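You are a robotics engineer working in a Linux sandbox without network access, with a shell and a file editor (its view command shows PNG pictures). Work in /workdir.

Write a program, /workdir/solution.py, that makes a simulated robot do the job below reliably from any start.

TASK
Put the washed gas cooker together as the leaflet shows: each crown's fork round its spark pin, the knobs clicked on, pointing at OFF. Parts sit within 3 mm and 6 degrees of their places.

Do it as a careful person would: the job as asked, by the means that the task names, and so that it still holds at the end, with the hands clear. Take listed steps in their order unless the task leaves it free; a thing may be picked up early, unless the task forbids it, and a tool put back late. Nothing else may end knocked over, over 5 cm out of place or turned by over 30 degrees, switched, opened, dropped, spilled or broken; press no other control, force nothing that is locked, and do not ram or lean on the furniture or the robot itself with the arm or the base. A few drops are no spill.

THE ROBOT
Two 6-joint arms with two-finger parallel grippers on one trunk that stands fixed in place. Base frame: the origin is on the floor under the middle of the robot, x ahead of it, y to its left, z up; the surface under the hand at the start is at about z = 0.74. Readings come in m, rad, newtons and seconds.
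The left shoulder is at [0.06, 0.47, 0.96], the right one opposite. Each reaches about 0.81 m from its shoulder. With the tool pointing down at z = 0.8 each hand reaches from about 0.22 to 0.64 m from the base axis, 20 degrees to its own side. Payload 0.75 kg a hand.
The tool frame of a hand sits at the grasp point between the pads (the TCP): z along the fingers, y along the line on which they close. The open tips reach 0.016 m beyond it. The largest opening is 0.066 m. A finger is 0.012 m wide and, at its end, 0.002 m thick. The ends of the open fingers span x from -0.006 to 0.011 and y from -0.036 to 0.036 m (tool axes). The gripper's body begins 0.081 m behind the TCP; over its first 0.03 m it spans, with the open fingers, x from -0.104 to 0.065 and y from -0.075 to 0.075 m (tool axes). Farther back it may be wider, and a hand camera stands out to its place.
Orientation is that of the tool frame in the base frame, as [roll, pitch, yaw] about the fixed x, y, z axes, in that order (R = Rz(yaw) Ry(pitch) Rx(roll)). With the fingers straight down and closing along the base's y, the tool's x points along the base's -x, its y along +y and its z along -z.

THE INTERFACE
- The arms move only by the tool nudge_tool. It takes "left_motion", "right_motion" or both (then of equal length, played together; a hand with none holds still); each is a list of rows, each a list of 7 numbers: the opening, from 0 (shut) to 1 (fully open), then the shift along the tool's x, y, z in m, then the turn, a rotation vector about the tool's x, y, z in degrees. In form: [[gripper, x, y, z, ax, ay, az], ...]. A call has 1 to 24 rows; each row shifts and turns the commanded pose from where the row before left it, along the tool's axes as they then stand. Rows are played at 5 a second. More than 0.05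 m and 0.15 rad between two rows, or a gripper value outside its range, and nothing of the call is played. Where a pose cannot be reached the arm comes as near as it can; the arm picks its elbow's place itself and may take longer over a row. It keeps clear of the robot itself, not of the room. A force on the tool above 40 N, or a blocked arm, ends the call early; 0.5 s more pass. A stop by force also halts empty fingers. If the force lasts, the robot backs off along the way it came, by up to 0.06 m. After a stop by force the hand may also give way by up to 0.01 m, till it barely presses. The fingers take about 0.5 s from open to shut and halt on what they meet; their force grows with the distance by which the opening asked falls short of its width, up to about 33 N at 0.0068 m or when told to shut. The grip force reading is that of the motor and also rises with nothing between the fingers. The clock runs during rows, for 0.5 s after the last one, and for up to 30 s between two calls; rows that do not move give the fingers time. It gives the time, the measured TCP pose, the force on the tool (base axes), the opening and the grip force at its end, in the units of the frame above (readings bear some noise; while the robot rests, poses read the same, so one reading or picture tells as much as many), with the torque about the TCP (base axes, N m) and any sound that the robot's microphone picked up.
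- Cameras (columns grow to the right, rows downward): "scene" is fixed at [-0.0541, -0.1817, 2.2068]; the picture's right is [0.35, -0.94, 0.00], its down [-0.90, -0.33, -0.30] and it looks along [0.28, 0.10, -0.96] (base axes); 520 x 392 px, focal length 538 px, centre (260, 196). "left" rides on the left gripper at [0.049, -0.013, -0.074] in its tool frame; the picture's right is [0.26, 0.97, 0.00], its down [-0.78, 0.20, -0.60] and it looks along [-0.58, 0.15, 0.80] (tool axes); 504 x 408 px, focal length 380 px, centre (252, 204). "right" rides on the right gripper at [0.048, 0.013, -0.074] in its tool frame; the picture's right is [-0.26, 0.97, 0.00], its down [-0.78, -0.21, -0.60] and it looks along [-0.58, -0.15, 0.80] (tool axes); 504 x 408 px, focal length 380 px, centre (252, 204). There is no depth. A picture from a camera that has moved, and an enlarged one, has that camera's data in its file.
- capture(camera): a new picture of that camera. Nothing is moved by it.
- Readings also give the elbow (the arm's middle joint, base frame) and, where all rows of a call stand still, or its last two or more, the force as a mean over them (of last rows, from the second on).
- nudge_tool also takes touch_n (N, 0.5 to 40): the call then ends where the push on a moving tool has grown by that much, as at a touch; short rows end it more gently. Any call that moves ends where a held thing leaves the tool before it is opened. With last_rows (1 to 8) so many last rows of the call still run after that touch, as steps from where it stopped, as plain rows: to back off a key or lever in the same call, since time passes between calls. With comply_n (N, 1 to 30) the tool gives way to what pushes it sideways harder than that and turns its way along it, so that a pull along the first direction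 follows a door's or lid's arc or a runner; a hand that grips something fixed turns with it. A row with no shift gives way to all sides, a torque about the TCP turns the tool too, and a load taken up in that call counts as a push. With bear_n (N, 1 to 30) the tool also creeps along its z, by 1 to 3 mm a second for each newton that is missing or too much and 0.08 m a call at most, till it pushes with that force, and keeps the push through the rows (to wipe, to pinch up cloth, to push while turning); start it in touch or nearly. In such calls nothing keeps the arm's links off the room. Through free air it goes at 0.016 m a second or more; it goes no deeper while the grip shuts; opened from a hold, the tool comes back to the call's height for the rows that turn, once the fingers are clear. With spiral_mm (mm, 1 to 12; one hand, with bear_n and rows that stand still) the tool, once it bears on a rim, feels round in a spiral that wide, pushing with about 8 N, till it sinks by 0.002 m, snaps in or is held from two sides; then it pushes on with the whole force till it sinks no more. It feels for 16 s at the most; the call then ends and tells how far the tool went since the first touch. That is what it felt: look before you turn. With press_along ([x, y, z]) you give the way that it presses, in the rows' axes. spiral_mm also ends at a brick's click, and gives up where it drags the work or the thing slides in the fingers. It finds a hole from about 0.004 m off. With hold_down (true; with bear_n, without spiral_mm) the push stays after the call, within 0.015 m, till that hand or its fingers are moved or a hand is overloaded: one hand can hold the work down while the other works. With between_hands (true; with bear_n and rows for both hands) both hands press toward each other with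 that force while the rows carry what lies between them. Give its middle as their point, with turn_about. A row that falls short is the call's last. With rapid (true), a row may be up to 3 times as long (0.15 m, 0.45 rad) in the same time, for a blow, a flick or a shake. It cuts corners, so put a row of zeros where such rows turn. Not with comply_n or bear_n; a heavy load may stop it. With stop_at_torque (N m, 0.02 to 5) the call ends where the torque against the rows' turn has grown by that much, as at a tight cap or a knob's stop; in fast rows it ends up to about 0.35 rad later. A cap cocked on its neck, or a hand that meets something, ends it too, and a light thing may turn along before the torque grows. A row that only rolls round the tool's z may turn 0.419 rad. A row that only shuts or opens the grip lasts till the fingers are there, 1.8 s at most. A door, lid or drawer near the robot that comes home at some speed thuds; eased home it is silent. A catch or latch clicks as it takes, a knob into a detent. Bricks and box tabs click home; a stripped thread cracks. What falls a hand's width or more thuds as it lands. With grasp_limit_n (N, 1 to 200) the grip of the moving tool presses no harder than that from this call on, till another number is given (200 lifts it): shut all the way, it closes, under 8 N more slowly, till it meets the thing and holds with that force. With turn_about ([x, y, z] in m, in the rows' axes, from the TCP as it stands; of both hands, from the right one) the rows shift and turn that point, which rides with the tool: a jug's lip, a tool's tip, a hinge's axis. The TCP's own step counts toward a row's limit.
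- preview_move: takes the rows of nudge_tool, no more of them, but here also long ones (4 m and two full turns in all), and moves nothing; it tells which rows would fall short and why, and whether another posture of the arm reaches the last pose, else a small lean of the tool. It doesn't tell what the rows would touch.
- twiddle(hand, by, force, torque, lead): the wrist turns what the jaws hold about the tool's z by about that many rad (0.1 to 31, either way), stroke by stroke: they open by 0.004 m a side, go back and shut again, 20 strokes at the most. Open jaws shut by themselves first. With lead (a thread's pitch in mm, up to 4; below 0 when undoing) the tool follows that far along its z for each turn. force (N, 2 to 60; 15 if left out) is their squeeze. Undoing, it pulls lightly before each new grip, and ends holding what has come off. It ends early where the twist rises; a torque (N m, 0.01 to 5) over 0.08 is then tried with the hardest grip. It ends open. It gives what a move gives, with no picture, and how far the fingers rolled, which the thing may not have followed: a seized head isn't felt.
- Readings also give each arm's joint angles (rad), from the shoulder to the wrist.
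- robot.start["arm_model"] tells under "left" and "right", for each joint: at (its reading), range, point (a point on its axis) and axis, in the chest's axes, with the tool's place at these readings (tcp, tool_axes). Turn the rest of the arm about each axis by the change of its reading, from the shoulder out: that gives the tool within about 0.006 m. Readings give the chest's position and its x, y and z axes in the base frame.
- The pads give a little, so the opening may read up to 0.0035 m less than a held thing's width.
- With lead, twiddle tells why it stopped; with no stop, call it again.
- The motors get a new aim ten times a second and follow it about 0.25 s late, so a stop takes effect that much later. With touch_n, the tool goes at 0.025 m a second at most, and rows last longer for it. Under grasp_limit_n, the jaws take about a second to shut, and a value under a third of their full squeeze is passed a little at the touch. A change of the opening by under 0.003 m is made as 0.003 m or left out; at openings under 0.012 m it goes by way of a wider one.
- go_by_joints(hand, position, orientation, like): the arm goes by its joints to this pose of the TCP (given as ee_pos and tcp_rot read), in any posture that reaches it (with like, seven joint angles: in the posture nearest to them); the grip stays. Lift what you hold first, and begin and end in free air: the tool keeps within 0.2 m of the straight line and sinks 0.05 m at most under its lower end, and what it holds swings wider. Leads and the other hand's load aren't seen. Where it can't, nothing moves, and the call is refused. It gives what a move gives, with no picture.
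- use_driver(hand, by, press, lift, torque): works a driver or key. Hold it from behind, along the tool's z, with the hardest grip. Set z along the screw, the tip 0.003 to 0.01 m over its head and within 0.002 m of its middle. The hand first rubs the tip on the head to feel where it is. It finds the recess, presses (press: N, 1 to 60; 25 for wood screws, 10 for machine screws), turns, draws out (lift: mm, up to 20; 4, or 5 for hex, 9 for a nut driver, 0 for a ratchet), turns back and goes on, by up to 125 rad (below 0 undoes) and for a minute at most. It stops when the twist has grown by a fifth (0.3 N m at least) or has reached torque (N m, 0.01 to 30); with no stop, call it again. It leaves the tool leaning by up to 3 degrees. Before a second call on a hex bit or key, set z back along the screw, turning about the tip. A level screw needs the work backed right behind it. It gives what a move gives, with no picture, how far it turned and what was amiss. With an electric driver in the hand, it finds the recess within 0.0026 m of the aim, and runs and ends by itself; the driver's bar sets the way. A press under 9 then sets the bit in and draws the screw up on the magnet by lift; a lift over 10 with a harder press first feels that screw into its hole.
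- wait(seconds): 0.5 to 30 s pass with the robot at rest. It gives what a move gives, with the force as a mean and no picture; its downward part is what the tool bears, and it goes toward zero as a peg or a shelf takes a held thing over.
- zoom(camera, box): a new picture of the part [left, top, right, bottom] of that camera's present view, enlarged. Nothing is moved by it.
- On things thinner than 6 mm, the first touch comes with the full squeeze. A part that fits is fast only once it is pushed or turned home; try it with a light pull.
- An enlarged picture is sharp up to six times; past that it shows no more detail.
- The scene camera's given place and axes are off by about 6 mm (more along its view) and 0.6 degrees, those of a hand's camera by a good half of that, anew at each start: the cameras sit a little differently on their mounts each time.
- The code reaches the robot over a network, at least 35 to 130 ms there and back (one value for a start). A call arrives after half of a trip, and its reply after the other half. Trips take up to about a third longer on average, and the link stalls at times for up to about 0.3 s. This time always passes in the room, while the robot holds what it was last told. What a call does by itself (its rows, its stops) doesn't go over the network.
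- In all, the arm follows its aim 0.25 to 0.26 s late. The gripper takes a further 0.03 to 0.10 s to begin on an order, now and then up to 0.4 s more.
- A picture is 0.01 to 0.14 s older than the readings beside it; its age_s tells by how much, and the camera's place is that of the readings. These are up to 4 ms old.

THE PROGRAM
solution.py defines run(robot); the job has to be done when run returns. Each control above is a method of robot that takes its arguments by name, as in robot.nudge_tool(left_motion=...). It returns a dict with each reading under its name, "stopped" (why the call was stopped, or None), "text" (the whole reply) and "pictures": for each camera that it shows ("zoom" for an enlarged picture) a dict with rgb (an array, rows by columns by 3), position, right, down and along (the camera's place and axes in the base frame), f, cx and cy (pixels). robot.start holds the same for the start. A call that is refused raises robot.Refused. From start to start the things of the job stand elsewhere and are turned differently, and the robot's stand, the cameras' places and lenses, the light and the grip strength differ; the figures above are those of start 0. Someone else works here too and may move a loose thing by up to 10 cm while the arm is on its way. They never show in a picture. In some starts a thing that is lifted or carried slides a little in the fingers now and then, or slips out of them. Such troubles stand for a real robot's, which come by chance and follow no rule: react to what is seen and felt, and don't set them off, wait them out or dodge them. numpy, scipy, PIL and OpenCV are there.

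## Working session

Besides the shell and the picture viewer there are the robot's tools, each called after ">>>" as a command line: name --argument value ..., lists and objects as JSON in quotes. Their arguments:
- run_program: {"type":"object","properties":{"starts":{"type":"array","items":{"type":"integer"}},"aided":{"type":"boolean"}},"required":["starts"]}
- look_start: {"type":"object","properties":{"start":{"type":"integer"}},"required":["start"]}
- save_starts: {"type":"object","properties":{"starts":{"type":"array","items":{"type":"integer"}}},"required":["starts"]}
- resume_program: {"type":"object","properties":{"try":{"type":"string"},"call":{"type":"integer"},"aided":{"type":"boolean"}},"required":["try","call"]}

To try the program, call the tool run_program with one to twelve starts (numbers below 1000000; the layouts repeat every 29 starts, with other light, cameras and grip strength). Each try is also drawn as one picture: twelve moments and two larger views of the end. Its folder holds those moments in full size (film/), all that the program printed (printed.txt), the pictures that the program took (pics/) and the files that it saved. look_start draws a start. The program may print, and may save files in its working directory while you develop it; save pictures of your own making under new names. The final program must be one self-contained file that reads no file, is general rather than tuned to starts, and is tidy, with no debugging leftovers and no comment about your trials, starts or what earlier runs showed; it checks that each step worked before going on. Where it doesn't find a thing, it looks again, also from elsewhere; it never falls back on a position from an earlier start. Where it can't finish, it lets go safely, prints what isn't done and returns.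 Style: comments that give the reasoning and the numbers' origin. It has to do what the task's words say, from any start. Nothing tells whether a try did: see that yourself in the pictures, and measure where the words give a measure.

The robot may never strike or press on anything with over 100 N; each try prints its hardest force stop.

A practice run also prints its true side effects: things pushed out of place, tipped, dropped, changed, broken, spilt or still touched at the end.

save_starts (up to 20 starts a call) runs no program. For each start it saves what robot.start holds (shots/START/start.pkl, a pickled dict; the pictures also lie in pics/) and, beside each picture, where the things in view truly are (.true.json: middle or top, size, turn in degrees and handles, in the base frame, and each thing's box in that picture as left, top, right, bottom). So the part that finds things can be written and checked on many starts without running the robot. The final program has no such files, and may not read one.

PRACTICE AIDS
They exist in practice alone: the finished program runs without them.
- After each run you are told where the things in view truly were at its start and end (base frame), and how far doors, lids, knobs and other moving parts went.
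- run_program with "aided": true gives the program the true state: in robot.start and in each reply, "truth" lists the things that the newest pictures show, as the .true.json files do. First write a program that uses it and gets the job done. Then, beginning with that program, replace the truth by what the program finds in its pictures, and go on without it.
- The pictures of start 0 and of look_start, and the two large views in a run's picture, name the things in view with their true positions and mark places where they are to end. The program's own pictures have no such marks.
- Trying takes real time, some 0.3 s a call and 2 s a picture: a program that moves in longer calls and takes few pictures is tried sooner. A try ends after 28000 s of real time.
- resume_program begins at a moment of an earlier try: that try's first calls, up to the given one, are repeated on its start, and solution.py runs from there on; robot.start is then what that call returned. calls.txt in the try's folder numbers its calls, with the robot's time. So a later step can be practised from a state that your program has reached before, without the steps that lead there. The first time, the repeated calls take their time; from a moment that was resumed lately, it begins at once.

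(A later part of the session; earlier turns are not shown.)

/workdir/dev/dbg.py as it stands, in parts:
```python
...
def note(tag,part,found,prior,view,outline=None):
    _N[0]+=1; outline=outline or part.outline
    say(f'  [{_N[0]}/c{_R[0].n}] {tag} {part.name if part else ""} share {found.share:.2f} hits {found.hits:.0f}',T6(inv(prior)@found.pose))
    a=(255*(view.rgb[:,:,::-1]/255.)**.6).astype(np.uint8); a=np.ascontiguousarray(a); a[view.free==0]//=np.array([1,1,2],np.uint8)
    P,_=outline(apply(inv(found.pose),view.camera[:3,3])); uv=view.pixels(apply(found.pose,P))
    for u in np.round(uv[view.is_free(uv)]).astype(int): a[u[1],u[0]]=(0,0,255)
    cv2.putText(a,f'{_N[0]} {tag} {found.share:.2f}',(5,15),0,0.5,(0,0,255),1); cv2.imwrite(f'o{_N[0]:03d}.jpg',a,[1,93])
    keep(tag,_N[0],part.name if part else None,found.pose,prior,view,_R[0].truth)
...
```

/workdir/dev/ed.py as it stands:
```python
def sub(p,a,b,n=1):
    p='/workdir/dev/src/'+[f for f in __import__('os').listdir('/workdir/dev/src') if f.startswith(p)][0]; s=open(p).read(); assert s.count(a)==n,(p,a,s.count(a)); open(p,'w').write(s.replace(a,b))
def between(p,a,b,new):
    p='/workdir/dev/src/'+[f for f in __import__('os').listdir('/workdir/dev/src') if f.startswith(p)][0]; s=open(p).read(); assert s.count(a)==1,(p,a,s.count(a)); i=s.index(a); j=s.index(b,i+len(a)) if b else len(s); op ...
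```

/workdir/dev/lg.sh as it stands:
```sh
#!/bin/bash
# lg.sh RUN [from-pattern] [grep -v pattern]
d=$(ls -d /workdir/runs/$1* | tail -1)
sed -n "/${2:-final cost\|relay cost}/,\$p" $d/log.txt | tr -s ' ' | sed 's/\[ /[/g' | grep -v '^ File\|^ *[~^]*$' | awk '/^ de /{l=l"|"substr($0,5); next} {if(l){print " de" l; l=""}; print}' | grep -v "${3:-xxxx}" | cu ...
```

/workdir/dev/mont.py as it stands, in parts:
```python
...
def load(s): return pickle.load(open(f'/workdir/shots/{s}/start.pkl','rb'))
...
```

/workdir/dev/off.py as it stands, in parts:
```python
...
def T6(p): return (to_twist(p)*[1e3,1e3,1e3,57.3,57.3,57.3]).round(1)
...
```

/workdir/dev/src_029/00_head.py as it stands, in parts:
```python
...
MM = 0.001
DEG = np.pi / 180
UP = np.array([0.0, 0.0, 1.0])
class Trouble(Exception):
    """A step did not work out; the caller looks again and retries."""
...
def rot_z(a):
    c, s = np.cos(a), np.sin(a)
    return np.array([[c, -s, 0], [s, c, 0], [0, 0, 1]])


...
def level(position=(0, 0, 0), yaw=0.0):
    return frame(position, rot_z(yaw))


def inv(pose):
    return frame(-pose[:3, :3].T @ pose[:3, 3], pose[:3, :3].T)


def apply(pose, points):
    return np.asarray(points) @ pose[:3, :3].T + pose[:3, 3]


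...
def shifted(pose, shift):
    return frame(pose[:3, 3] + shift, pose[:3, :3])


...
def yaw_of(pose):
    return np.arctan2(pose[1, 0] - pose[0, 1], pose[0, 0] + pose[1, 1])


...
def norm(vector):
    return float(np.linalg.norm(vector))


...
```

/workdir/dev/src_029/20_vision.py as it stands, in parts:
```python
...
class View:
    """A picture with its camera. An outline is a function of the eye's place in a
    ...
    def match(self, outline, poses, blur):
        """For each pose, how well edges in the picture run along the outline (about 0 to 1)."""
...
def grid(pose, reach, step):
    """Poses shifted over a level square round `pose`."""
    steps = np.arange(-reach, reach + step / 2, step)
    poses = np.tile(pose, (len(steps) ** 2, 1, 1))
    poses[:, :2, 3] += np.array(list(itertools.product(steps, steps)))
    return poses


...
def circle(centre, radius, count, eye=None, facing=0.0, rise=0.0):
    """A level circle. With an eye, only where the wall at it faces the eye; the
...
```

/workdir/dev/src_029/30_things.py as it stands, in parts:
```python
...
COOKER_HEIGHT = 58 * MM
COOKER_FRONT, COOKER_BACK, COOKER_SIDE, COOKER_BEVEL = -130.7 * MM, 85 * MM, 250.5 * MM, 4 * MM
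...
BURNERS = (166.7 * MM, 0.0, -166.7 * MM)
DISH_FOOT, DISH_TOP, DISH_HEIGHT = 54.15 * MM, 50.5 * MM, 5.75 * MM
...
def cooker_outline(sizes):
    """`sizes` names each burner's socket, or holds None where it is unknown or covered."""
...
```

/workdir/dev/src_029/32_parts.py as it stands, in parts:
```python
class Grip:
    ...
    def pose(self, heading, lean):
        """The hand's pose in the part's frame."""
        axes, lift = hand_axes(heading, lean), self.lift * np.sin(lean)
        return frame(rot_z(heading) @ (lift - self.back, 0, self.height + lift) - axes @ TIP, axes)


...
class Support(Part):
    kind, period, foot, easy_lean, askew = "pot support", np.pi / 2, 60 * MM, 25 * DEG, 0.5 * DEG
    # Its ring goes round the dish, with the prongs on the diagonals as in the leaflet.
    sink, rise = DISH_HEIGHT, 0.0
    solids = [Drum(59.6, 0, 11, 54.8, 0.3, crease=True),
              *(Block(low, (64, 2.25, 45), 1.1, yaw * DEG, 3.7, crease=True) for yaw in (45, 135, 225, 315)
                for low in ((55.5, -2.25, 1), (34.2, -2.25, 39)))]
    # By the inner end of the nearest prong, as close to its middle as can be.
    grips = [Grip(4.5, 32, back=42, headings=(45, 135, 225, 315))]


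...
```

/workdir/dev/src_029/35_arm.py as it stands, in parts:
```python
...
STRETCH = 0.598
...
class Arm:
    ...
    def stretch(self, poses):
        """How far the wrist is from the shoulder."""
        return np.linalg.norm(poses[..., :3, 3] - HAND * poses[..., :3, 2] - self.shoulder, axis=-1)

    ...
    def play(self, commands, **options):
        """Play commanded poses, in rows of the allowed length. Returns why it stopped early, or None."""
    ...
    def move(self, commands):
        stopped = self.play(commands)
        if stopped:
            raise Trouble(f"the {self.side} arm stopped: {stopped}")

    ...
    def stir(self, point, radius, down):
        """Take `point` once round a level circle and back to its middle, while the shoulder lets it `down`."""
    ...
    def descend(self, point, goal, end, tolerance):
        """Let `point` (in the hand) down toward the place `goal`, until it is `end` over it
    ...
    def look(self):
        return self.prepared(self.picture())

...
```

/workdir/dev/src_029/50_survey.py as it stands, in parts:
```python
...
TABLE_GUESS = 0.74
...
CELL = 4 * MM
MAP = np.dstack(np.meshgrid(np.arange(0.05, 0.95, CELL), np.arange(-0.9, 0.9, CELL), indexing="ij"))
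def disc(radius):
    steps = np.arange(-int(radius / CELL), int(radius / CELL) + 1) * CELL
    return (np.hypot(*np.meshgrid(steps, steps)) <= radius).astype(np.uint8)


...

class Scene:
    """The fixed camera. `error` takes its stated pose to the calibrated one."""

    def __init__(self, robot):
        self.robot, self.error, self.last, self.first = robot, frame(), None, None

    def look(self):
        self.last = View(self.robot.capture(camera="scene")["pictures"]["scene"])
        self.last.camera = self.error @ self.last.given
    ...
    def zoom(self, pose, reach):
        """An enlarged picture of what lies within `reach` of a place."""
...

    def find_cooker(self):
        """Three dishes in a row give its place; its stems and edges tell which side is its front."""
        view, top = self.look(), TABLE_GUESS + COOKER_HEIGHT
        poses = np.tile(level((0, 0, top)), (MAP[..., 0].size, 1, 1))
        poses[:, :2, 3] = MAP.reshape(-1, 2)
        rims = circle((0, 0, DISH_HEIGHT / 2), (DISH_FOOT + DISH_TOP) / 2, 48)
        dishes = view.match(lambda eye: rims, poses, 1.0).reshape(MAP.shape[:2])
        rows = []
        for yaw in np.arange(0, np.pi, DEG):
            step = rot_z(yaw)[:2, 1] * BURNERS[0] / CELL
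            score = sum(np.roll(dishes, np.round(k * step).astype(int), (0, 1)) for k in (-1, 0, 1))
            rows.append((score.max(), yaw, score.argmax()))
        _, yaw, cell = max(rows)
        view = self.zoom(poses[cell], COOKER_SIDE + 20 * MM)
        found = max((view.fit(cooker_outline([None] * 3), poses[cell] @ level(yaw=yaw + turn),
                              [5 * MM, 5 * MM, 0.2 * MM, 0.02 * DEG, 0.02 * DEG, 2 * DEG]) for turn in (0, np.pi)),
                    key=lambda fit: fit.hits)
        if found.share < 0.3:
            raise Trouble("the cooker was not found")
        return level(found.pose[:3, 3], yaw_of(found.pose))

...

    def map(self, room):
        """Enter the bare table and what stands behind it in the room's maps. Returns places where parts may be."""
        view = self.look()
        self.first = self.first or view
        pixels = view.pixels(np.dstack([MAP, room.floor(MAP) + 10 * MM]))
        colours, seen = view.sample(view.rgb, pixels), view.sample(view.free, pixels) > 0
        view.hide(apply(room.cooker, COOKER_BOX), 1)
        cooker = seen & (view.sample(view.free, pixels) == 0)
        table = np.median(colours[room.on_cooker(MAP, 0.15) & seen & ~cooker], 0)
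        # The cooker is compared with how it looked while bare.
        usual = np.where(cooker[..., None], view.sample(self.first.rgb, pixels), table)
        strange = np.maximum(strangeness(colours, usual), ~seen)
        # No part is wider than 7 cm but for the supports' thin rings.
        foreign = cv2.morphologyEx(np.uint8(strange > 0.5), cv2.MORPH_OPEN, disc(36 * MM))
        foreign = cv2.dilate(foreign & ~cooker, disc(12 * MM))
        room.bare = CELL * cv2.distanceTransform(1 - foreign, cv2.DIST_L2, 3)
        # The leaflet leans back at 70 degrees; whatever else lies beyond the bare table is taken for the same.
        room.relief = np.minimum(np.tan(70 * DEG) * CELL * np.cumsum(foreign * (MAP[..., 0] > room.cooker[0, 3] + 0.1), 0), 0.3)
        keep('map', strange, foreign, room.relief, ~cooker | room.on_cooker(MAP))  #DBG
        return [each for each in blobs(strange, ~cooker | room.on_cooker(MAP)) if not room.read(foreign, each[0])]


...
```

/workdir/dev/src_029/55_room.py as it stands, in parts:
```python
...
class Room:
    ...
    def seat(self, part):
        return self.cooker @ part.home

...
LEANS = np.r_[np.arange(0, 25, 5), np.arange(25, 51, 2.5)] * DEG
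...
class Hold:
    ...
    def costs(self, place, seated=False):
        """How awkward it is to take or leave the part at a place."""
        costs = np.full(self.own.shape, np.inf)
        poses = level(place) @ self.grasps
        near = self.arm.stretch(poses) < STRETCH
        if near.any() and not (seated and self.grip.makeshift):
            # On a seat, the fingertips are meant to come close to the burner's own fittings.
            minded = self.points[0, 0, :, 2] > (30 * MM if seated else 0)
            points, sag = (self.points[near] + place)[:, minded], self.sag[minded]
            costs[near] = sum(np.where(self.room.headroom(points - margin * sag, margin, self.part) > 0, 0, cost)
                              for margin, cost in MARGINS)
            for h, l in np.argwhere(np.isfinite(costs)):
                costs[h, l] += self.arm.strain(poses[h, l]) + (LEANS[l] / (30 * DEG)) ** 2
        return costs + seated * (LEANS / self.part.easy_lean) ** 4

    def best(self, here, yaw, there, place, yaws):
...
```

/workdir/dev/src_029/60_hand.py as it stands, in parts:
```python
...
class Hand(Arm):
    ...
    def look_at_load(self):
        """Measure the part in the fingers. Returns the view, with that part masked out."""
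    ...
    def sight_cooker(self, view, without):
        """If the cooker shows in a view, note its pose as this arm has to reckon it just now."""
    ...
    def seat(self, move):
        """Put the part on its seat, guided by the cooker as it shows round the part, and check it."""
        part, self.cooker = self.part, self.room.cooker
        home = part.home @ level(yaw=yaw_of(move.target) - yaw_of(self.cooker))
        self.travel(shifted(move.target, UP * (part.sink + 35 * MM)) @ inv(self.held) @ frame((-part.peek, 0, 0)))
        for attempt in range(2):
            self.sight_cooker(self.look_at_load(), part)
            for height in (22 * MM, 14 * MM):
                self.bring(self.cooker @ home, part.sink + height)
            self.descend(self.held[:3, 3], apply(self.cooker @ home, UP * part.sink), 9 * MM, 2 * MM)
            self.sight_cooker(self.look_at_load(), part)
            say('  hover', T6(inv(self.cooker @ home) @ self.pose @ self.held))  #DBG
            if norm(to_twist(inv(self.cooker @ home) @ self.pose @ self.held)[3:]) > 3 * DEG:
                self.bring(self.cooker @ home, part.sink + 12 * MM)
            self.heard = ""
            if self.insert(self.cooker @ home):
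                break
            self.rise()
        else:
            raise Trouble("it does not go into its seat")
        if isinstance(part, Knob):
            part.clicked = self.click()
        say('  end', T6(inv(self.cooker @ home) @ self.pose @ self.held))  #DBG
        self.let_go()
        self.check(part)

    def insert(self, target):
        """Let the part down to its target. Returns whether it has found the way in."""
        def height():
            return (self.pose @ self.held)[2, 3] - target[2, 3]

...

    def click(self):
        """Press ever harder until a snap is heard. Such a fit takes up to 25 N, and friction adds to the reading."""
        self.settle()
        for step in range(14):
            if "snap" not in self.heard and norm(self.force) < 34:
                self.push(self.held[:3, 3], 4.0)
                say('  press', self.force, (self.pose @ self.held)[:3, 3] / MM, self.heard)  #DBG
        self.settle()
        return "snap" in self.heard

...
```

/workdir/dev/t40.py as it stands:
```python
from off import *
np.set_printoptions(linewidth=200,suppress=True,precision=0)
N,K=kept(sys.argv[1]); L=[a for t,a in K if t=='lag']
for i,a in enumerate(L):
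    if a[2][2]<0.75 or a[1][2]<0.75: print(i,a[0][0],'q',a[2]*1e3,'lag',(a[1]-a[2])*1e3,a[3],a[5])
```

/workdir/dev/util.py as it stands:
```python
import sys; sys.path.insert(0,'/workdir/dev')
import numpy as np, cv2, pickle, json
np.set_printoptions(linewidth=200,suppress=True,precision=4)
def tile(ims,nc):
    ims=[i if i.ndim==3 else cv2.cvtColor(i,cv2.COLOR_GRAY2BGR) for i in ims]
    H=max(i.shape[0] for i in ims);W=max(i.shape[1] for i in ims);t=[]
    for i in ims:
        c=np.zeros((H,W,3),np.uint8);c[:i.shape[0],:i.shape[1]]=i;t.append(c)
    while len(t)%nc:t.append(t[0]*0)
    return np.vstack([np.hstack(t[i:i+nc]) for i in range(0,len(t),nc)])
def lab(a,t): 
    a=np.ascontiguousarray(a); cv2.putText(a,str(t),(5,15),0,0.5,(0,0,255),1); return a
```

View /workdir/dev/a.png

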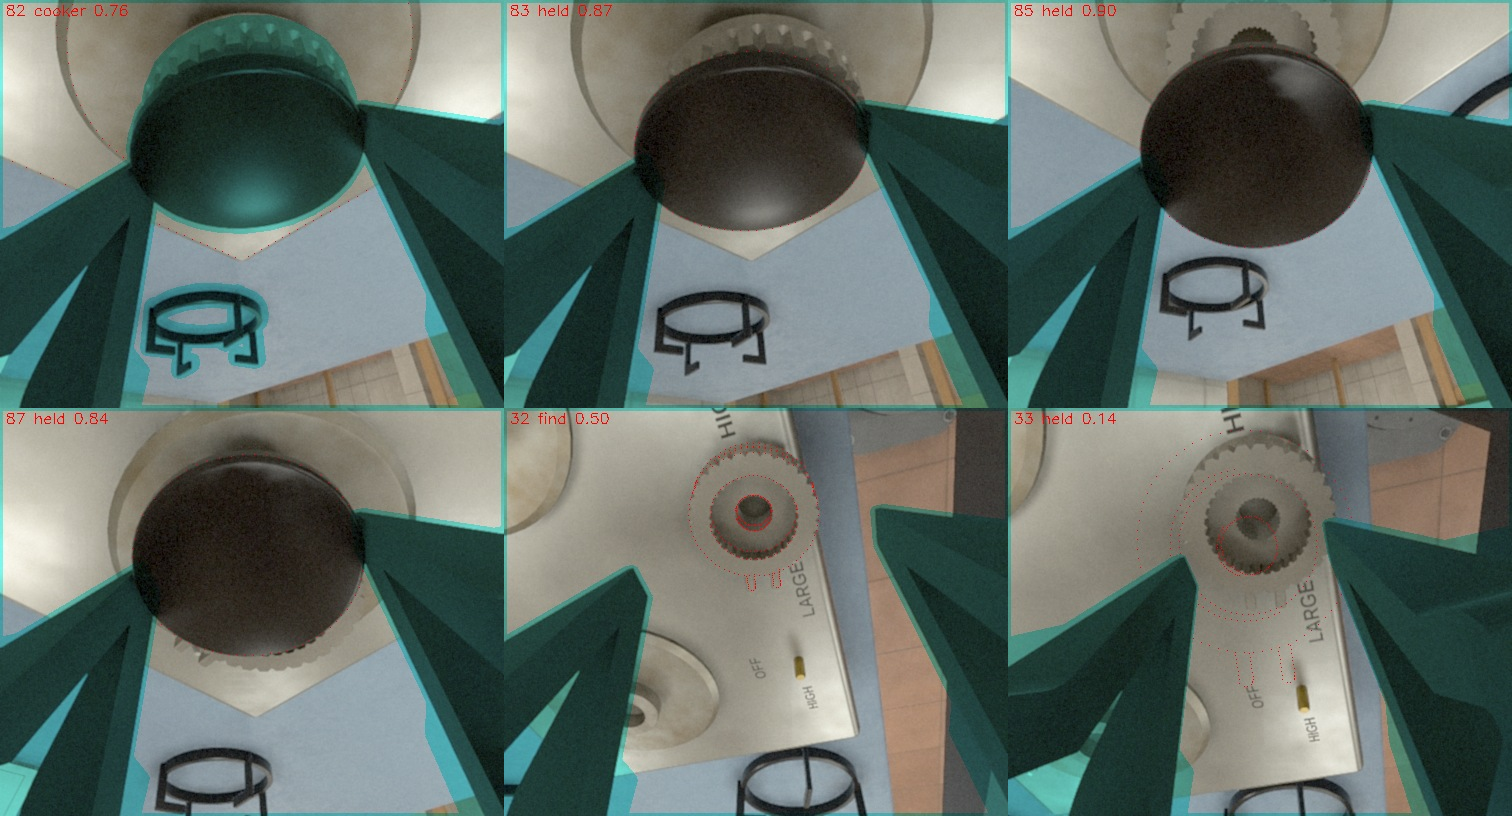

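```bash
cd /workdir/dev; ./lg.sh 029_start19 '^large cap' 'xxx' 520 | awk '/lean out/{n++; next} {if(n){print " LEAN x" n; n=0}; print}' | sed -n '1,60p' | grep -v opened; echo; sed -n '/\[128\/c/,/mouth/p' ../runs/029_start12/log.txt | tr -s ' ' | awk '/^ de /{l=l"|"substr($0,5); next} {if(l){print " de" l; l=""}; print}' | cut -c1-400
```

```text
large cap right final cost 1.9 lean 20 grip 0 t=529
 [77/c382] find large cap share 0.89 hits 71 [-3.6 2.8 -2. -0. -1.1 -0. ]
 anew right True cost 1.9 lean 20 1.13
 de|[0.6 -0. 21.1] f2 e|[5.6 1.7 17. ] f4 |[7.5 2.7 16.3] f4 e|[3.9 1.3 11.9] f3 |[2.3 0.7 8.5] f3 |[0.5 0.4 3.8] f2 |[-1. 0.2 0.2] f5 
 at grasp [0.6 0.4 -0.5 -0.1 0.9 -0.1] tip [-1. 0.2 0.2]
 width 58.0 59.0
 [78/c393] held large cap share 0.92 hits 56 [-1. -0.4 0.8 -0.5 -0.6 -0. ]
 [79/c395] held large cap share 0.92 hits 56 [-0. 0. 0.1 0. -0. -0. ]
 [80/c395] cooker share 0.82 hits 36 [-0.1 0.8 -0.7 0.2 -0. -0.1]
 de|[-1.1 0.6 19.6] f-5 e|[1.6 5.3 31.9] f-2 |[2. 5.6 28.1] f2 |[2.4 5.5 25.4] f3 |[2.3 5.3 19.8] f1 e|[0.4 2.4 16.9] f-2 |[-0.9 -1.3 -1.1] f0 
 [81/c404] held large cap share 0.84 hits 51 [0. -0. -0. -0. 0. 0.]
 [82/c404] cooker share 0.76 hits 47 [0.3 0.6 0. -0.2 -0.2 0. ]
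 hover [-1.5 0.1 6.1 -0.4 1.1 0.3]
 de|[-1. -1.1 -1.4] f0 e
 mouth [-1.5 0.1 6.1 -0.4 1.1 0.3]
 stir [-0.5 0.3 7.8 -0.4 1.1 0.2] [6.5 11. 0.6]
 stir [-2.7 -1.1 5.8 -0.5 1.7 0.1] [-3. -6.7 -0.9]
 stir [-3. -0.4 4.7 -0.4 1.7 0.2] [-8.7 -13.4 -3.6]
 stir [-1.9 -2.5 6.2 -0.6 1.3 -0.1] [4.5 8.1 3.7]
 [83/c409] held large cap share 0.87 hits 53 [0.4 0.1 -0. 0.3 -2. 0. ]
 stir [1.2 -1.6 11. -0.2 -1. 0. ] [1.1 2.1 0.9]
 stir [-0.9 -4.9 5.9 -0.4 -0.6 -0.1] [13.1 19.3 4.6]
 stir [-0.2 -1.1 8.8 -0.2 -0.8 -0.1] [-1.4 -2.4 1. ]
 [84/c413] held large cap share 0.88 hits 54 [0.2 0. 0.1 0.1 -1. 0. ]
 stir [-0.9 -1.8 9.3 -0.2 -1.8 0.1] [-0.9 -1.5 1.4]
 stir [0.5 -0.3 12.8 -0.1 -2.1 0. ] [-5.3 -9.2 -0.5]
 [85/c417] held large cap share 0.90 hits 52 [2.4 0.2 0.8 1.7 -10.5 -0.1]
 [86/c417] cooker share 0.74 hits 33 [-0.1 0.5 -0.6 0.2 0. -0.1]
 LEAN x16
 de|[-10. -19. -1.6] f10 e
 [87/c420] held large cap share 0.84 hits 49 [-0.1 0.1 0.2 0.2 0.1 0. ]
 [88/c420] cooker share 0.62 hits 64 [0.2 0.4 0. -0.2 -0. -0. ]
 hover [-20.9 -4. 5.8 0.7 -4.6 0.1]
 LEAN x8
 de|[-8.9 -16.7 -1.3] f12 e
 mouth [-18.6 -3.5 6.2 0.8 -5.1 0.1]
 stir [-19.2 -3.3 6. 0.9 -5.1 -0.3] [-5. -9.5 10.6]
 stir [-20.1 -2.9 5.4 1.1 -5. -0.2] [-1.3 -4.1 11.9]
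 stir [-19.2 -1.8 5.3 1. -4.8 -0.4] [-1.3 -4.2 12.6]
 stir [-19.4 -1.5 4.7 1. -5. -0.2] [3.7 8.3 14.3]
 [89/c426] held large cap share 0.78 hits 44 [-0.4 -0. 0.6 -0.5 -0.4 -0. ]
 stir [-19. -2. 4.7 0.5 -5.4 -0.4] [1.4 1.4 14.2]
 stir [-20.1 -1.9 3.6 0.4 -5.1 -0.2] [-5.1 -8.4 10.5]
 end [-20.1 -1.9 3.6 0.4 -5.1 -0.2]
 [90/c433] check large cap share 0.86 hits 69 [2.4 -0.9 1.1 -0.9 4.1 -0. ]
 [91/c433] cooker share 0.57 hits 84 [1.1 0.2 0.9 -0.4 0.3 0.6]
 OFF SEAT [-9.9 -15.6 5.4 0. -0.7] 0.0
 [92/c437] check large cap share 0.83 hits 58 [-0.7 -0.6 0.1 -0.1 0.3 -0. ]
 [93/c437] cooker share 0.72 hits 165 [0.2 0.3 -0.3 0.2 0. 0.1]
 OFF SEAT [-9.8 -16.3 5.7 0. -0.5] 0.0
 [94/c439] check large cap share 0.85 hits 64 [0.3 -0.5 -0.2 -0. -1.2 0. ]
 [95/c439] cooker share 0.75 hits 125 [-0.2 0.3 0.2 -0.1 -0.2 -0.1]
 OFF SEAT [-9.4 -15.9 5.5 0.3 -1.9] 0.0
large cap left final cost 0.0 lean 0 grip 0 t=627
 [96/c441] find large cap share 0.88 hits 71 [-0. 0.5 0.8 0.7 1.1 -0. ]
 de|[1.4 -0.8 19.9] f2 e|[2.6 -1.9 17. ] f3 |[2.9 -1.2 12.4] f2 w|[3. -1.1 10.2] f4 w|[1.4 -0.7 5.2] f2 |[0.4 -0.9 1.6] f3 |[-0. -0.9 0.7] f4 |[0.1 -1.1 0.3] f4 
 at grasp [-1.3 -0.7 -0.2 -0. 1.4 0.4] tip [0.1 -1.1 0.3]
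 width 57.7 59.0
 [97/c453] held large cap share 0.94 hits 56 [0.3 0.5 1.1 0.3 -0.9 -0. ]

 [128/c522] find knob share 0.80 hits 148 [-2.3 2.8 2.4 0.2 -0.3 0.4]
 anew right True cost 2.2 lean 10 0.59
 de|[-1.8 -0.4 20.2] f3 e|[ 7.3 2.2 16.2] f4 |[ 7.8 1.7 12.5] f2 e|[5.8 0.7 9.5] f2 |[4.1 0.3 5.6] f3 |[ 2.8 -0.4 2.5] f4 |[ 1.4 -0.7 -0.5] f2 
 at grasp [-1.6 -1. 0.8 0.2 2. -0. ] tip [ 1.4 -0.7 -0.5]
 width 10.9 11.4
 [129/c533] held knob share 0.91 hits 114 [-0.5 -0.1 0.3 -0.1 1. -1.8]
 [130/c535] held knob share 0.89 hits 113 [-0.1 0. 0.3 0. -0. 0.2]
 [131/c535] cooker share 0.67 hits 29 [ 0. 0.8 0.2 -0.1 -0.1 -0.1]
 lean out
 lean out
 de|[ 10.8 -11. 1.4] f-2 we
 [132/c538] held knob share 0.82 hits 96 [ 0.9 -3.4 -0.6 -9.8 -3.4 0.6]
 [133/c538] cooker share 0.61 hits 21 [-0.3 0.6 -0.6 0. 0.1 -0.1]
 hover [ 11.7 -14.4 13.7 -11.5 -3.8 -0. ]
 de|[-25.5 24.1 28.2] f-2 we|[-2.5 2.8 8.7] f-2 w|[-1.7 1.8 8.2] f-2 w|[-0. 0.7 9.1] f-4 e|[ 1.3 2.1 10.9] f-4 |[ 1.4 2.3 11.1] f-2 |[ 1.5 2.4 11.3] f-1 w|[ 1.6 2. 11.7] f-1 w|[1.8 2.2 9.3] f0 w|[1.4 0.8 6.6] f2 w|[1.2 1.5 6.5] f3 w|[0.7 1.4 5.7] f3 |[0.2 2.1 4.5] f4 e|[0.3 2.3 4.5] f7 e|[0.3 2.3 4.4] f9 e|[0.3 2.3 4.4] f7 e|[0.3 2.3 4.4] f12 e
 mouth [ 0.3 2.2 17.4 1.9 1. -2.9]
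```

```bash
cd /workdir/dev; python t40.py 029_start19 | awk '$1>265 && $1<310' | head -30; echo; python t40.py 029_start12 | tail -32 | head -14; python - <<'EOF'
import pickle,numpy as np
s=pickle.load(open('/workdir/shots/6/start.pkl','rb')); print(np.round(s['arm_model']['left']['range'],3))
for q in (0.3,0.4,0.5,0.6,0.7,0.8,0.9,1.0,1.1): 
    b=q-np.arctan2(.06,.3); print(q, round(np.sqrt(.3059**2+.3**2+2*.3059*.3*np.cos(b)),4))
EOF
```

```text
266 r q [1026. 1061.  475.   99. 1321.  -54.] lag [ -1. -11. -23.  -1.   9.  -2.] [5. 9. 2.] False
267 r q [1025. 1082.  440.   99. 1343.  -54.] lag [ -1. -26.  12.  -1. -13.  -2.] [3. 6. 3.] False
268 r q [1025. 1085.  452.   99. 1330.  -53.] lag [ -1. -23.  -0.  -0.  -1.  -3.] [5. 8. 1.] False
269 r q [1025. 1085.  459.  101. 1340.  -55.] lag [ -1. -23.   7.  -2. -10.  -1.] [-12. -20.  -2.] False
270 r q [1024. 1093.  499.   99. 1313.  -58.] lag [ -0. -25. -33.  -0.  17.   2.] [11. 18.  0.] False
271 r q [1025. 1104.  472.   98. 1329.  -56.] lag [ -0. -25.  -5.   0.   0.  -0.] [ 6. 11.  1.] False
272 r q [1023. 1103.  479.   98. 1334.  -55.] lag [  1. -24. -12.   1.  -5.  -1.] [-3. -7. -1.] False
273 r q [1023. 1097.  494.  101. 1323.  -57.] lag [  1. -18. -27.  -3.   6.   1.] [ -9. -13.  -4.] False
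274 r q [1021. 1092.  500.   96. 1317.  -55.] lag [  3. -11. -33.   2.  13.  -1.] [4. 8. 4.] False
275 r q [1022. 1109.  450.   96. 1343.  -55.] lag [  2. -29.  16.   2. -14.  -1.] [1. 2. 1.] False
276 r q [1018. 1097.  490.   95. 1322.  -57.] lag [  6. -16. -24.   4.   7.   1.] [13. 19.  5.] False
277 r q [1023. 1103.  469.   95. 1334.  -52.] lag [  1. -22.  -3.   3.  -5.  -4.] [-1. -2.  1.] False
278 r q [1023. 1092.  489.   94. 1325.  -55.] lag [  1. -11. -23.   4.   4.  -1.] [-1. -2.  1.] False
279 r q [1025. 1098.  467.   94. 1336.  -52.] lag [ -1. -17.  -0.   5.  -7.  -4.] [-5. -9. -0.] False
280 r q [1024. 1102.  361.   92. 1440.  -51.] lag [   1.   26. -104.    1.   52.    3.] [ -8. -14.  -2.] False
281 r q [1025. 1176.  299.   94. 1569.  -52.] lag [  2.   6. -49.   1.  21.   5.] [ -6. -10.  -0.] False
282 r q [1025. 1179.  313.   92. 1544.  -51.] lag [  2.  25. -63.   2.  28.   7.] [ 5.  7. 10.] False
283 r q [1025. 1191.  288.   93. 1548.  -51.] lag [  3.  27. -38.   2.  14.   8.] [-0. -2. 12.] False
284 r q [1025. 1172.  327.   94. 1527.  -45.] lag [  3.  48. -77.   2.  35.   3.] [ -5. -10.  11.] False
285 r q [1025. 1165.  344.   98. 1520.  -47.] lag [  4.  55. -94.  -2.  42.   4.] [-1. -4. 12.] False
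286 r q [1027. 1233.  207.   96. 1592.  -40.] lag [  2. -13.  43.  -1. -30.  -3.] [-1. -4. 13.] False
287 r q [1027. 1185.  305.   95. 1538.  -44.] lag [  1.  35. -55.   0.  24.   2.] [ 4.  8. 14.] False
288 r q [1027. 1207.  263.   95. 1558.  -41.] lag [  2.  13. -13.   0.   4.  -2.] [ 1.  1. 14.] False
289 r q [1027. 1207.  267.   95. 1560.  -44.] lag [  1.  13. -17.   0.   2.   1.] [-5. -8. 10.] False
290 r q [1027. 1231.  216.   95. 1588.  -40.] lag [ -0. -41.  43.   0. -28.  -3.] [-2. -2.  1.] False
291 r q [1026. 1161.  303.   95. 1635.  -41.] lag [  1. -27. -53.   0.  22.   2.] [-1. -1. -6.] False
292 r q [1027.  965.  560.   96. 1503.  -47.] lag [ -1. -44. -25.   0.  10.   1.] [15. 26.  1.] False

30 l q [1127.  954.  735.  -97. 1385.  769.] lag [-1. -9. -4. -4. -2. -0.] [-6. 14. -0.] False
31 l q [1127.  962.  742.  -98. 1372.  769.] lag [ -2. -13.  -0.   0.  -6.   2.] [ 3. -5.  2.] False
32 l q [1127.  968.  743.  -98. 1362.  770.] lag [ -2.  -4. -19.   0.   4.   2.] [-10.  21.   1.] False
33 l q [1127.  977.  731.  -98. 1363.  770.] lag [ -2.  -6. -17.   0.   2.   1.] [-12.  23.  -0.] False
34 l q [1127.  985.  723.  -99. 1367.  771.] lag [-2. -7. -9.  0. -1.  0.] [-9. 18. -1.] False
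35 l q [1127.  986.  725.  -99. 1366.  770.] lag [ -2.  -6. -11.   1.   0.   1.] [-4.  8.  2.] False
36 l q [1128.  996.  718.  -98. 1372.  771.] lag [-3. -3. -4. -0. -6.  1.] [-11.  22.   3.] False
37 l q [1129. 1006.  723.  -96. 1360.  771.] lag [-3. -8. -9. -2.  6.  0.] [ 0. -1.  5.] False
38 l q [1129. 1009.  718.  -96. 1366.  771.] lag [ -0. -20.  -1.  -0.  -6.   0.] [-0.  3.  0.] False
39 l q [1129.  982.  665.  -96. 1447.  765.] lag [ -1. -55. -17.   1.   5.  -4.] [-1.  0. -6.] False
40 l q [1149.  891.  766.  -95. 1429.  786.] lag [  3.  -8. -23.  -2.  12.   0.] [-5. 12. -2.] False
228 r q [1115.  935.  685.   37. 1231.   48.] lag [  6.  -1. -21.  -2.   8.  -2.] [3. 5. 4.] False
229 r q [1123.  956.  701.   32. 1212.   43.] lag [  3.  -4. -17.  -1.   7.  -4.] [4. 6. 3.] False
230 r q [1123.  956.  723.   33. 1188.   42.] lag [  1.  -2. -18.  -0.   7.  -5.] [3. 5. 4.] False
[[-3.054  3.054]
 [-1.815  1.222]
 [ 0.     0.   ]
 [ 0.035  3.107]
 [-3.054  3.054]
 [-1.833  2.199]
 [-3.054  3.054]]
0.3 0.6051
0.4 0.6028
0.5 0.599
0.6 0.5937
0.7 0.5869
0.8 0.5786
0.9 0.5689
1.0 0.5578
1.1 0.5452
```

```bash
cd /workdir/dev; cat > st.py <<'EOF'
import sys,glob,re,numpy as np
np.set_printoptions(linewidth=200,suppress=True,precision=1)
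V=lambda s:np.array([float(x) for x in s.split()])
R={}
for pat in sys.argv[1:]:
  for d in glob.glob(f'/workdir/runs/{pat}*'):
    cur=None
    for l in open(d+'/log.txt'):
        m=re.match(r'(\S.*?) (left|right) (final|relay) cost',l)
        if m: cur=dict(kind=m[1].split()[-1],run=d.split('/')[-1],stirs=0,press=[],last=None,hov=[]); continue
        if cur is None: continue
        v=[V(x) for x in re.findall(r'\[([-\d. e+]+)\]',l)]; w=l.split()[0] if l.split() else ''
        if w=='stir': cur['stirs']+=1; cur['last']=v[0]
        if w=='sink': cur['last']=v[0]
        if w=='mouth': cur['mouth']=v[0]
        if w=='hover': cur['hov'].append(v[0])
        if w=='press': cur['press'].append(v[0])
        if w=='end': cur['end']=v[0]; R.setdefault(cur['kind'],[]).append(cur)
        if w=='OFF' and 'end' in cur and 'off' not in cur: cur['off']=v[0]
for k,L in R.items():
    print(k,len(L),'stirs',np.bincount([c['stirs'] for c in L]),'attempts',np.bincount([len(c['hov']) for c in L]))
    print('  end z',np.percentile([c['end'][2] for c in L],[0,10,50,90,100]),'end xy',np.percentile([np.hypot(*c['end'][:2]) for c in L],[50,90,100]),'hover z',np.percentile([c['hov'][0][2] for c in L],[0,10,50,90,100]))
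    O=np.array([c['off'][:5] for c in L if 'off' in c]); print('  off xy',np.percentile(np.hypot(O[:,0],O[:,1]),[50,90,97,100]),'z',np.percentile(O[:,2],[0,10,50,90,100]),'tilt',np.percentile(np.hypot(O[:,3],O[:,4]),[50,90,97,100]))
    if k=='knob':
        print('  before press z',np.sort([c['last'][2] for c in L])); print('  presses',np.bincount([len(c['press']) for c in L]),'Fz',np.sort([max(p[2] for p in c['press']) for c in L if c['press']]).round(), '|F|',np.sort([max(np.linalg.norm(p) for p in c['press']) for c in L if c['press']]).round()[-12:])
EOF
python st.py 028 029
```

```text
crown 56 stirs [ 0 33 15  3  3  2] attempts [ 0 56]
  end z [0.  0.6 1.2 2.  4. ] end xy [1.1 2.2 4.8] hover z [11.7 13.2 14.7 16.7 17.3]
  off xy [0.6 1.1 1.2 1.5] z [-1.8 -0.7 -0.1  0.4  3.2] tilt [0.9 1.5 2.6 8.9]
cap 53 stirs [ 0 29 11  6  3  1  1  0  0  0  1  0  0  0  0  1] attempts [ 0 51  2]
  end z [-0.2  0.6  1.3  4.1  4.5] end xy [ 1.2  2.1 20.2] hover z [ 6.1 11.3 12.7 15.9 16.5]
  off xy [ 1.3  2.4  3.2 18.5] z [-1.1 -1.  -0.1  0.9  5.4] tilt [1.7 3.6 4.6 6.6]
support 53 stirs [53] attempts [ 0 53]
  end z [-0.5  0.5  1.7  3.6  5.9] end xy [1.1 2.  3.2] hover z [ 7.8  9.9 11.1 12.6 15.5]
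  off xy [0.9 1.7 2.1 2.5] z [-0.5  0.4  1.4  2.7  4.2] tilt [0.5 1.1 1.5 1.8]
knob 51 stirs [ 0  6 28  4  3  3  2  1  0  3  0  0  0  0  0  0  0  0  1] attempts [ 0 50  1]
  end z [-0.6  0.   1.2  2.4  4.4] end xy [0.9 2.3 3.2] hover z [17.8 18.7 20.3 22.4 23.4]
  off xy [1.1 1.9 2.2 2.9] z [-3.3 -0.8  0.1  1.7  2.2] tilt [1.  1.6 1.9 3.6]
  before press z [0.7 1.2 1.3 1.4 1.4 1.5 1.5 1.6 1.6 1.7 1.7 1.8 1.9 1.9 1.9 2.  2.  2.1 2.1 2.2 2.2 2.3 2.3 2.4 2.4 2.4 2.5 2.5 2.6 2.6 2.7 2.7 2.7 2.8 2.9 3.  3.1 3.1 3.1 3.2 3.3 3.3 3.3 3.3 3.4 3.4 3.5 3.5 3.6
 3.9 5.4]
  presses [ 0  0  0  0  4 15 19  9  1  2  0  1] Fz [12. 12. 13. 13. 14. 14. 15. 16. 16. 16. 16. 17. 17. 17. 18. 18. 18. 18. 18. 19. 19. 19. 19. 19. 19. 19. 19. 19. 19. 20. 20. 20. 20. 20. 20. 20. 21. 21. 21. 21. 21. 22. 22. 22. 22. 22. 22. 25. 26.
 27. 35.] |F| [23. 24. 24. 24. 24. 24. 25. 28. 28. 28. 32. 35.]
```

```bash
cd /workdir/dev; python - <<'EOF'
from ed import *
# seats stay clear of the straight arm
sub('55','''        return costs + seated * (LEANS / self.part.easy_lean) ** 4
''','''        if seated:
            # Within 2 cm of full stretch the hand moves in jerks, too coarse for a seat.
            costs += (LEANS / self.part.easy_lean) ** 4 + ((self.arm.stretch(poses) - 0.56).clip(0) / 0.01) ** 2
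        return costs
''')
sub('32','sink, rise = DISH_HEIGHT, 0.0','sink, rise = DISH_HEIGHT, 1 * MM')
between('60','''        def height():
            return (self.pose''','''    def click(self):''','''        def off():
            return (self.pose @ self.held - target)[:3, 3]

        # Places and heights are good to 2 or 3 mm.
        part, mouth = self.part, apply(target, UP * self.part.sink)
        self.descend(self.held[:3, 3], mouth, 2 * MM, 0.7 * MM)
        say('  mouth', T6(inv(target) @ self.pose @ self.held))  #DBG
        if norm(off()[:2]) > 6 * MM:
            return False
        if isinstance(part, Support):
            # It finds its own way down the dish's slope.
            self.descend(self.held[:3, 3], mouth, -part.sink, 2 * MM)
            return True
        # The others have under 1 mm of play. They feel for it in growing circles,
        # with the command kept 7 mm (some 7 N) below them.
        commanded = self.pose[2, 3]
        for turn in range(9):
            down = max(0, commanded - self.pose[2, 3] + 7 * MM)
            self.stir(self.held[:3, 3], (3 + turn) * MM, down)
            commanded -= down
            say('    stir', T6(inv(target) @ self.pose @ self.held), self.force)  #DBG
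            if turn in (3, 6) and off()[2] > 0.6 * part.sink:
                # It may have slid in the fingers, and be in already.
                self.look_at_load()
            if off()[2] < 0.6 * part.sink:
                break
        else:
            return False
        for step in range(4):
            if off()[2] > 2 * MM and self.force[2] < 9:
                self.move([shifted(self.command, -UP * min(off()[2], 4 * MM))])
                say('    sink', T6(inv(target) @ self.pose @ self.held), self.force)  #DBG
        return max(norm(off()[:2]), off()[2]) < 5.6 * MM

''')
sub('60','''            self.sight_cooker(self.look_at_load(), part)
            for height in (22 * MM, 14 * MM):
''','''            self.sight_cooker(self.look_at_load(), part)
            if self.stretch(self.cooker @ home @ inv(self.held)) > STRETCH:
                raise Trouble("it has swung in the fingers too far to reach its seat")
            for height in (22 * MM, 14 * MM):
''')
between('50','''    def find_cooker(self):''','''    def map(self, room):''','''    def find_cooker(self):
        rough = cooker_in(self.look())
        return fit_cooker(self.zoom(rough, COOKER_SIDE + 20 * MM), [rough])

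    def align(self, room):
        """Put the camera's pose right by the cooker; it is given to 1.5 cm and 0.6 degrees."""
        view, outline = self.zoom(room.cooker, COOKER_SIDE + 40 * MM), cooker_outline(room.sizes)
        guesses = grid(room.cooker, 30 * MM, MM)
        found = view.fit(outline, guesses[view.match(outline, guesses, 2.0).argmax()],
                         [5 * MM, 5 * MM, 15 * MM] + [0.6 * DEG] * 3)
        note('align', None, found, room.cooker, view, outline)  #DBG
        if found.share > 0.3:
            self.error = room.cooker @ inv(found.pose) @ self.error

''')
sub('50','''class Scene:''','''def fit_cooker(view, guesses):
    """The best fit of the cooker near some guesses; its stems and edges tell which side is its front."""
    found = max((view.fit(cooker_outline(["medium"] * 3), guess @ level(yaw=turn),
                          [5 * MM, 5 * MM, 0.2 * MM, 0.02 * DEG, 0.02 * DEG, 2 * DEG])
                 for guess in guesses for turn in (0, np.pi)), key=lambda fit: fit.hits)
    say('  cooker fit', found.hits, found.share, T6(found.pose))  #DBG
    if found.share < 0.25:
        raise Trouble("the cooker was not found")
    return level(found.pose[:3, 3], yaw_of(found.pose))


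def cooker_in(view):
    """Find the cooker anywhere in a view from well above, by its row of three dishes."""
    poses = np.tile(level((0, 0, TABLE_GUESS + COOKER_HEIGHT)), (MAP[..., 0].size, 1, 1))
    poses[:, :2, 3] = MAP.reshape(-1, 2)
    rims = circle((0, 0, DISH_HEIGHT / 2), (DISH_FOOT + DISH_TOP) / 2, 48)
    blur = max(1.0, round(2.5 * MM * view.f / (view.camera[2, 3] - TABLE_GUESS)))
    dishes = view.match(lambda eye: rims, poses, blur).reshape(MAP.shape[:2])
    best, yaws = np.zeros_like(dishes), np.zeros_like(dishes)
    for yaw in np.arange(0, np.pi, DEG):
        step = rot_z(yaw)[:2, 1] * BURNERS[0] / CELL
        row = sum(np.roll(dishes, np.round(k * step).astype(int), (0, 1)) for k in (-1, 0, 1))
        best, yaws = np.maximum(best, row), np.where(row > best, yaw, yaws)
    # Pot supports pass for dishes, so the whole outline decides among the likeliest rows.
    peaks = (best * (best == cv2.dilate(best, disc(20 * MM)))).ravel()
    return fit_cooker(view, [poses[cell] @ level(yaw=yaws.flat[cell]) for cell in np.argsort(-peaks)[:8]])


class Scene:''')
EOF
cat > t46.py <<'EOF'
from off import *
import json,re
say=print
for d in sorted(glob.glob('/workdir/runs/02[89]*')):
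    f=sorted(glob.glob(d+'/pics/*scene.png'))[1]; j=json.load(open(f[:-3]+'json')); j['rgb']=cv2.imread(f)[:,:,::-1]; v=View(j)
    s=int(d.split('start')[1]); T=[t for t in json.load(open(f'/workdir/shots/{s}/pics/000_scene.true.json'))['things'] if 'cooker' in t['name']][0]
    log=[]; of=v.fit
    def fit(*a,**k): r=of(*a,**k); log.append((round(r.hits),round(r.share,2),r.pose[:2,3])); return r
    v.fit=fit; t=time.time(); p=cooker_in(v); log.sort(key=lambda l:-l[0]); other=[l for l in log if norm(l[2]-p[:2,3])>.04][0]
    print(s,log[0][:2],'next',other[:2],'err',((apply(p,(-0.0125,0,0))[:2]-T['centre'][:2])*1e3).round(),round(yaw_of(p)/DEG),round(time.time()-t,1))
EOF
python t46.py
```

```text
0 (694, np.float64(0.72)) next (484, np.float64(0.5)) err [-4.  4.] -1 0.9
1 (640, np.float64(0.59)) next (489, np.float64(0.47)) err [-8.  8.] -3 0.9
2 (734, np.float64(0.74)) next (500, np.float64(0.5)) err [ 1. 13.] 0 0.9
4 (765, np.float64(0.77)) next (487, np.float64(0.49)) err [ 2. -5.] -1 0.9
5 (663, np.float64(0.67)) next (444, np.float64(0.45)) err [ 9. -8.] -1 0.9
6 (668, np.float64(0.73)) next (463, np.float64(0.47)) err [-4.  2.] 2 0.9
10 (700, np.float64(0.73)) next (494, np.float64(0.55)) err [19.  4.] 3 0.9
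11 (665, np.float64(0.67)) next (493, np.float64(0.5)) err [-17.   9.] 7 0.9
12 (767, np.float64(0.75)) next (518, np.float64(0.48)) err [-6. -5.] -1 0.9
14 (720, np.float64(0.66)) next (546, np.float64(0.5)) err [ -2. -11.] 0 0.9
15 (719, np.float64(0.72)) next (509, np.float64(0.51)) err [  2. -10.] -1 1.0
16 (711, np.float64(0.72)) next (485, np.float64(0.52)) err [-6. -5.] 0 1.0
17 (747, np.float64(0.75)) next (618, np.float64(0.66)) err [2. 7.] 2 1.0
18 (615, np.float64(0.66)) next (424, np.float64(0.43)) err [ 2. 12.] 0 0.9
19 (689, np.float64(0.75)) next (492, np.float64(0.5)) err [13.  0.] 0 0.9
7 (768, np.float64(0.77)) next (550, np.float64(0.56)) err [-3.  3.] -176 0.9
8 (783, np.float64(0.8)) next (537, np.float64(0.54)) err [ 7. 11.] 1 0.9
9 (650, np.float64(0.7)) next (513, np.float64(0.52)) err [-23.   6.] 0 0.9
```

```bash
cd /workdir/dev; grep -h "sizes" ../runs/02[789]*/log.txt | sed 's/\.0//g' | cut -c1-200; grep -h "mounts" ../runs/029*/log.txt | head -3 | cut -c1-300
```

```text
  sizes ['large', 'small', 'medium'] [[106, 100, 138], [171, 114, 91], [55, 96, 63]] [0.84, 0.69, 0.68, 0.78, 0.75, 0.7, 0.73, 0.71, 0.7, 0.74, 0.67, 0.64]
  sizes ['large', 'small', 'medium'] [[149, 153, 180], [317, 189, 160], [107, 151, 77]] [0.8, 0.77, 0.72, 0.76, 0.75, 0.7, 0.81, 0.75, 0.77, 0.85, 0.78, 0.77]
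  sizes ['large', 'small', 'medium'] [[118, 127, 132], [310, 179, 140], [96, 161, 99]] [0.81, 0.79, 0.68, 0.76, 0.75, 0.76, 0.76, 0.69, 0.62, 0.75, 0.68, 0.73]
  sizes ['large', 'small', 'medium'] [[90, 67, 105], [345, 175, 143], [106, 167, 101]] [0.81, 0.83, 0.8, 0.77, 0.78, 0.72, 0.78, 0.69, 0.74, 0.84, 0.72, 0.72]
  sizes ['large', 'small', 'medium'] [[114, 112, 159], [247, 154, 114], [74, 104, 75]] [0.83, 0.76, 0.72, 0.76, 0.78, 0.71, 0.84, 0.8, 0.75, 0.83, 0.8, 0.8]
  sizes ['large', 'small', 'medium'] [[67, 80, 106], [259, 154, 110], [102, 94, 74]] [0.87, 0.81, 0.75, 0.8, 0.79, 0.78, 0.71, 0.68, 0.78, 0.7, 0.67, 0.73]
  sizes ['large', 'small', 'medium'] [[101, 113, 146], [269, 179, 127], [72, 118, 86]] [0.83, 0.78, 0.75, 0.78, 0.78, 0.74, 0.85, 0.81, 0.79, 0.82, 0.83, 0.79]
  sizes ['large', 'small', 'medium'] [[86, 104, 231], [303, 139, 111], [143, 187, 117]] [0.79, 0.7, 0.64, 0.78, 0.69, 0.67, 0.76, 0.56, 0.58, 0.8, 0.67, 0.66]
  sizes ['large', 'small', 'medium'] [[124, 141, 277], [507, 207, 127], [144, 312, 130]] [0.82, 0.8, 0.66, 0.78, 0.76, 0.71, 0.72, 0.69, 0.71, 0.81, 0.74, 0.76]
  sizes ['large', 'small', 'medium'] [[121, 88, 140], [444, 194, 142], [142, 161, 115]] [0.76, 0.72, 0.69, 0.74, 0.71, 0.72, 0.81, 0.79, 0.78, 0.81, 0.8, 0.78]
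  sizes ['large', 'small', 'medium'] [[142, 157, 350], [528, 230, 146], [128, 298, 137]] [0.82, 0.72, 0.72, 0.69, 0.72, 0.72, 0.8, 0.77, 0.75, 0.79, 0.8, 0.75]
  sizes ['large', 'small', 'medium'] [[138, 116, 152], [225, 142, 130], [105, 153, 96]] [0.87, 0.79, 0.78, 0.82, 0.78, 0.78, 0.85, 0.83, 0.87, 0.84, 0.8, 0.79]
  sizes ['large', 'small', 'medium'] [[73, 65, 93], [301, 158, 112], [181, 308, 141]] [0.77, 0.67, 0.67, 0.74, 0.72, 0.69, 0.78, 0.74, 0.75, 0.8, 0.75, 0.74]
  sizes ['medium', 'large', 'small'] [[9, 19, 13], [193, 218, 337], [209, 88, 52]] [0.46, 0.46, 0.29, 0.66, 0.63, 0.46, 0.55, 0.7, 0.42, 0.69]
  sizes ['large', 'small', 'medium'] [[138, 112, 190], [338, 203, 136], [102, 171, 89]] [0.73, 0.71, 0.69, 0.77, 0.69, 0.62, 0.8, 0.77, 0.7, 0.84, 0.79, 0.68]
  sizes ['large', 'small', 'medium'] [[38, 46, 46], [138, 93, 76], [88, 123, 90]] [0.74, 0.69, 0.67, 0.68, 0.66, 0.68, 0.77, 0.65, 0.63, 0.76, 0.72, 0.71]
  sizes ['large', 'small', 'medium'] [[82, 104, 141], [144, 77, 52], [33, 39, 47]] [0.77, 0.74, 0.8, 0.79, 0.73, 0.72, 0.83, 0.79, 0.73, 0.83, 0.76, 0.7]
  sizes ['large', 'small', 'medium'] [[130, 124, 245], [384, 192, 167], [123, 154, 113]] [0.86, 0.81, 0.8, 0.81, 0.8, 0.73, 0.84, 0.76, 0.76, 0.88, 0.8, 0.75]
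  sizes ['large', 'small', 'medium'] [[187, 220, 375], [436, 216, 105], [156, 232, 128]] [0.77, 0.68, 0.59, 0.71, 0.67, 0.69, 0.84, 0.83, 0.78, 0.81, 0.82, 0.77]
  mounts [(0.99, [47.0, -15.3, -74.0]), (0.98, [47.0, -15.3, -74.0]), (0.94, [46.9, -15.3, -74.0]), (0.97, [47.0, -15.3, -74.0]), (0.93, [46.9, -15.3, -74.1]), (0.94, [47.0, -15.2, -74.1])]
  mounts [(0.98, [47.1, 14.7, -73.9]), (0.99, [47.1, 14.7, -73.9]), (0.96, [47.1, 14.7, -74.0]), (0.98, [47.1, 14.6, -73.9]), (0.88, [47.1, 14.6, -74.0]), (0.96, [47.1, 14.7, -74.0])]
  mounts [(0.99, [47.9, -16.3, -76.9]), (0.98, [47.9, -16.3, -76.9]), (0.98, [47.9, -16.3, -77.0]), (0.98, [47.9, -16.5, -76.9]), (0.99, [47.9, -16.4, -77.0]), (0.97, [47.9, -16.4, -77.0])]
```

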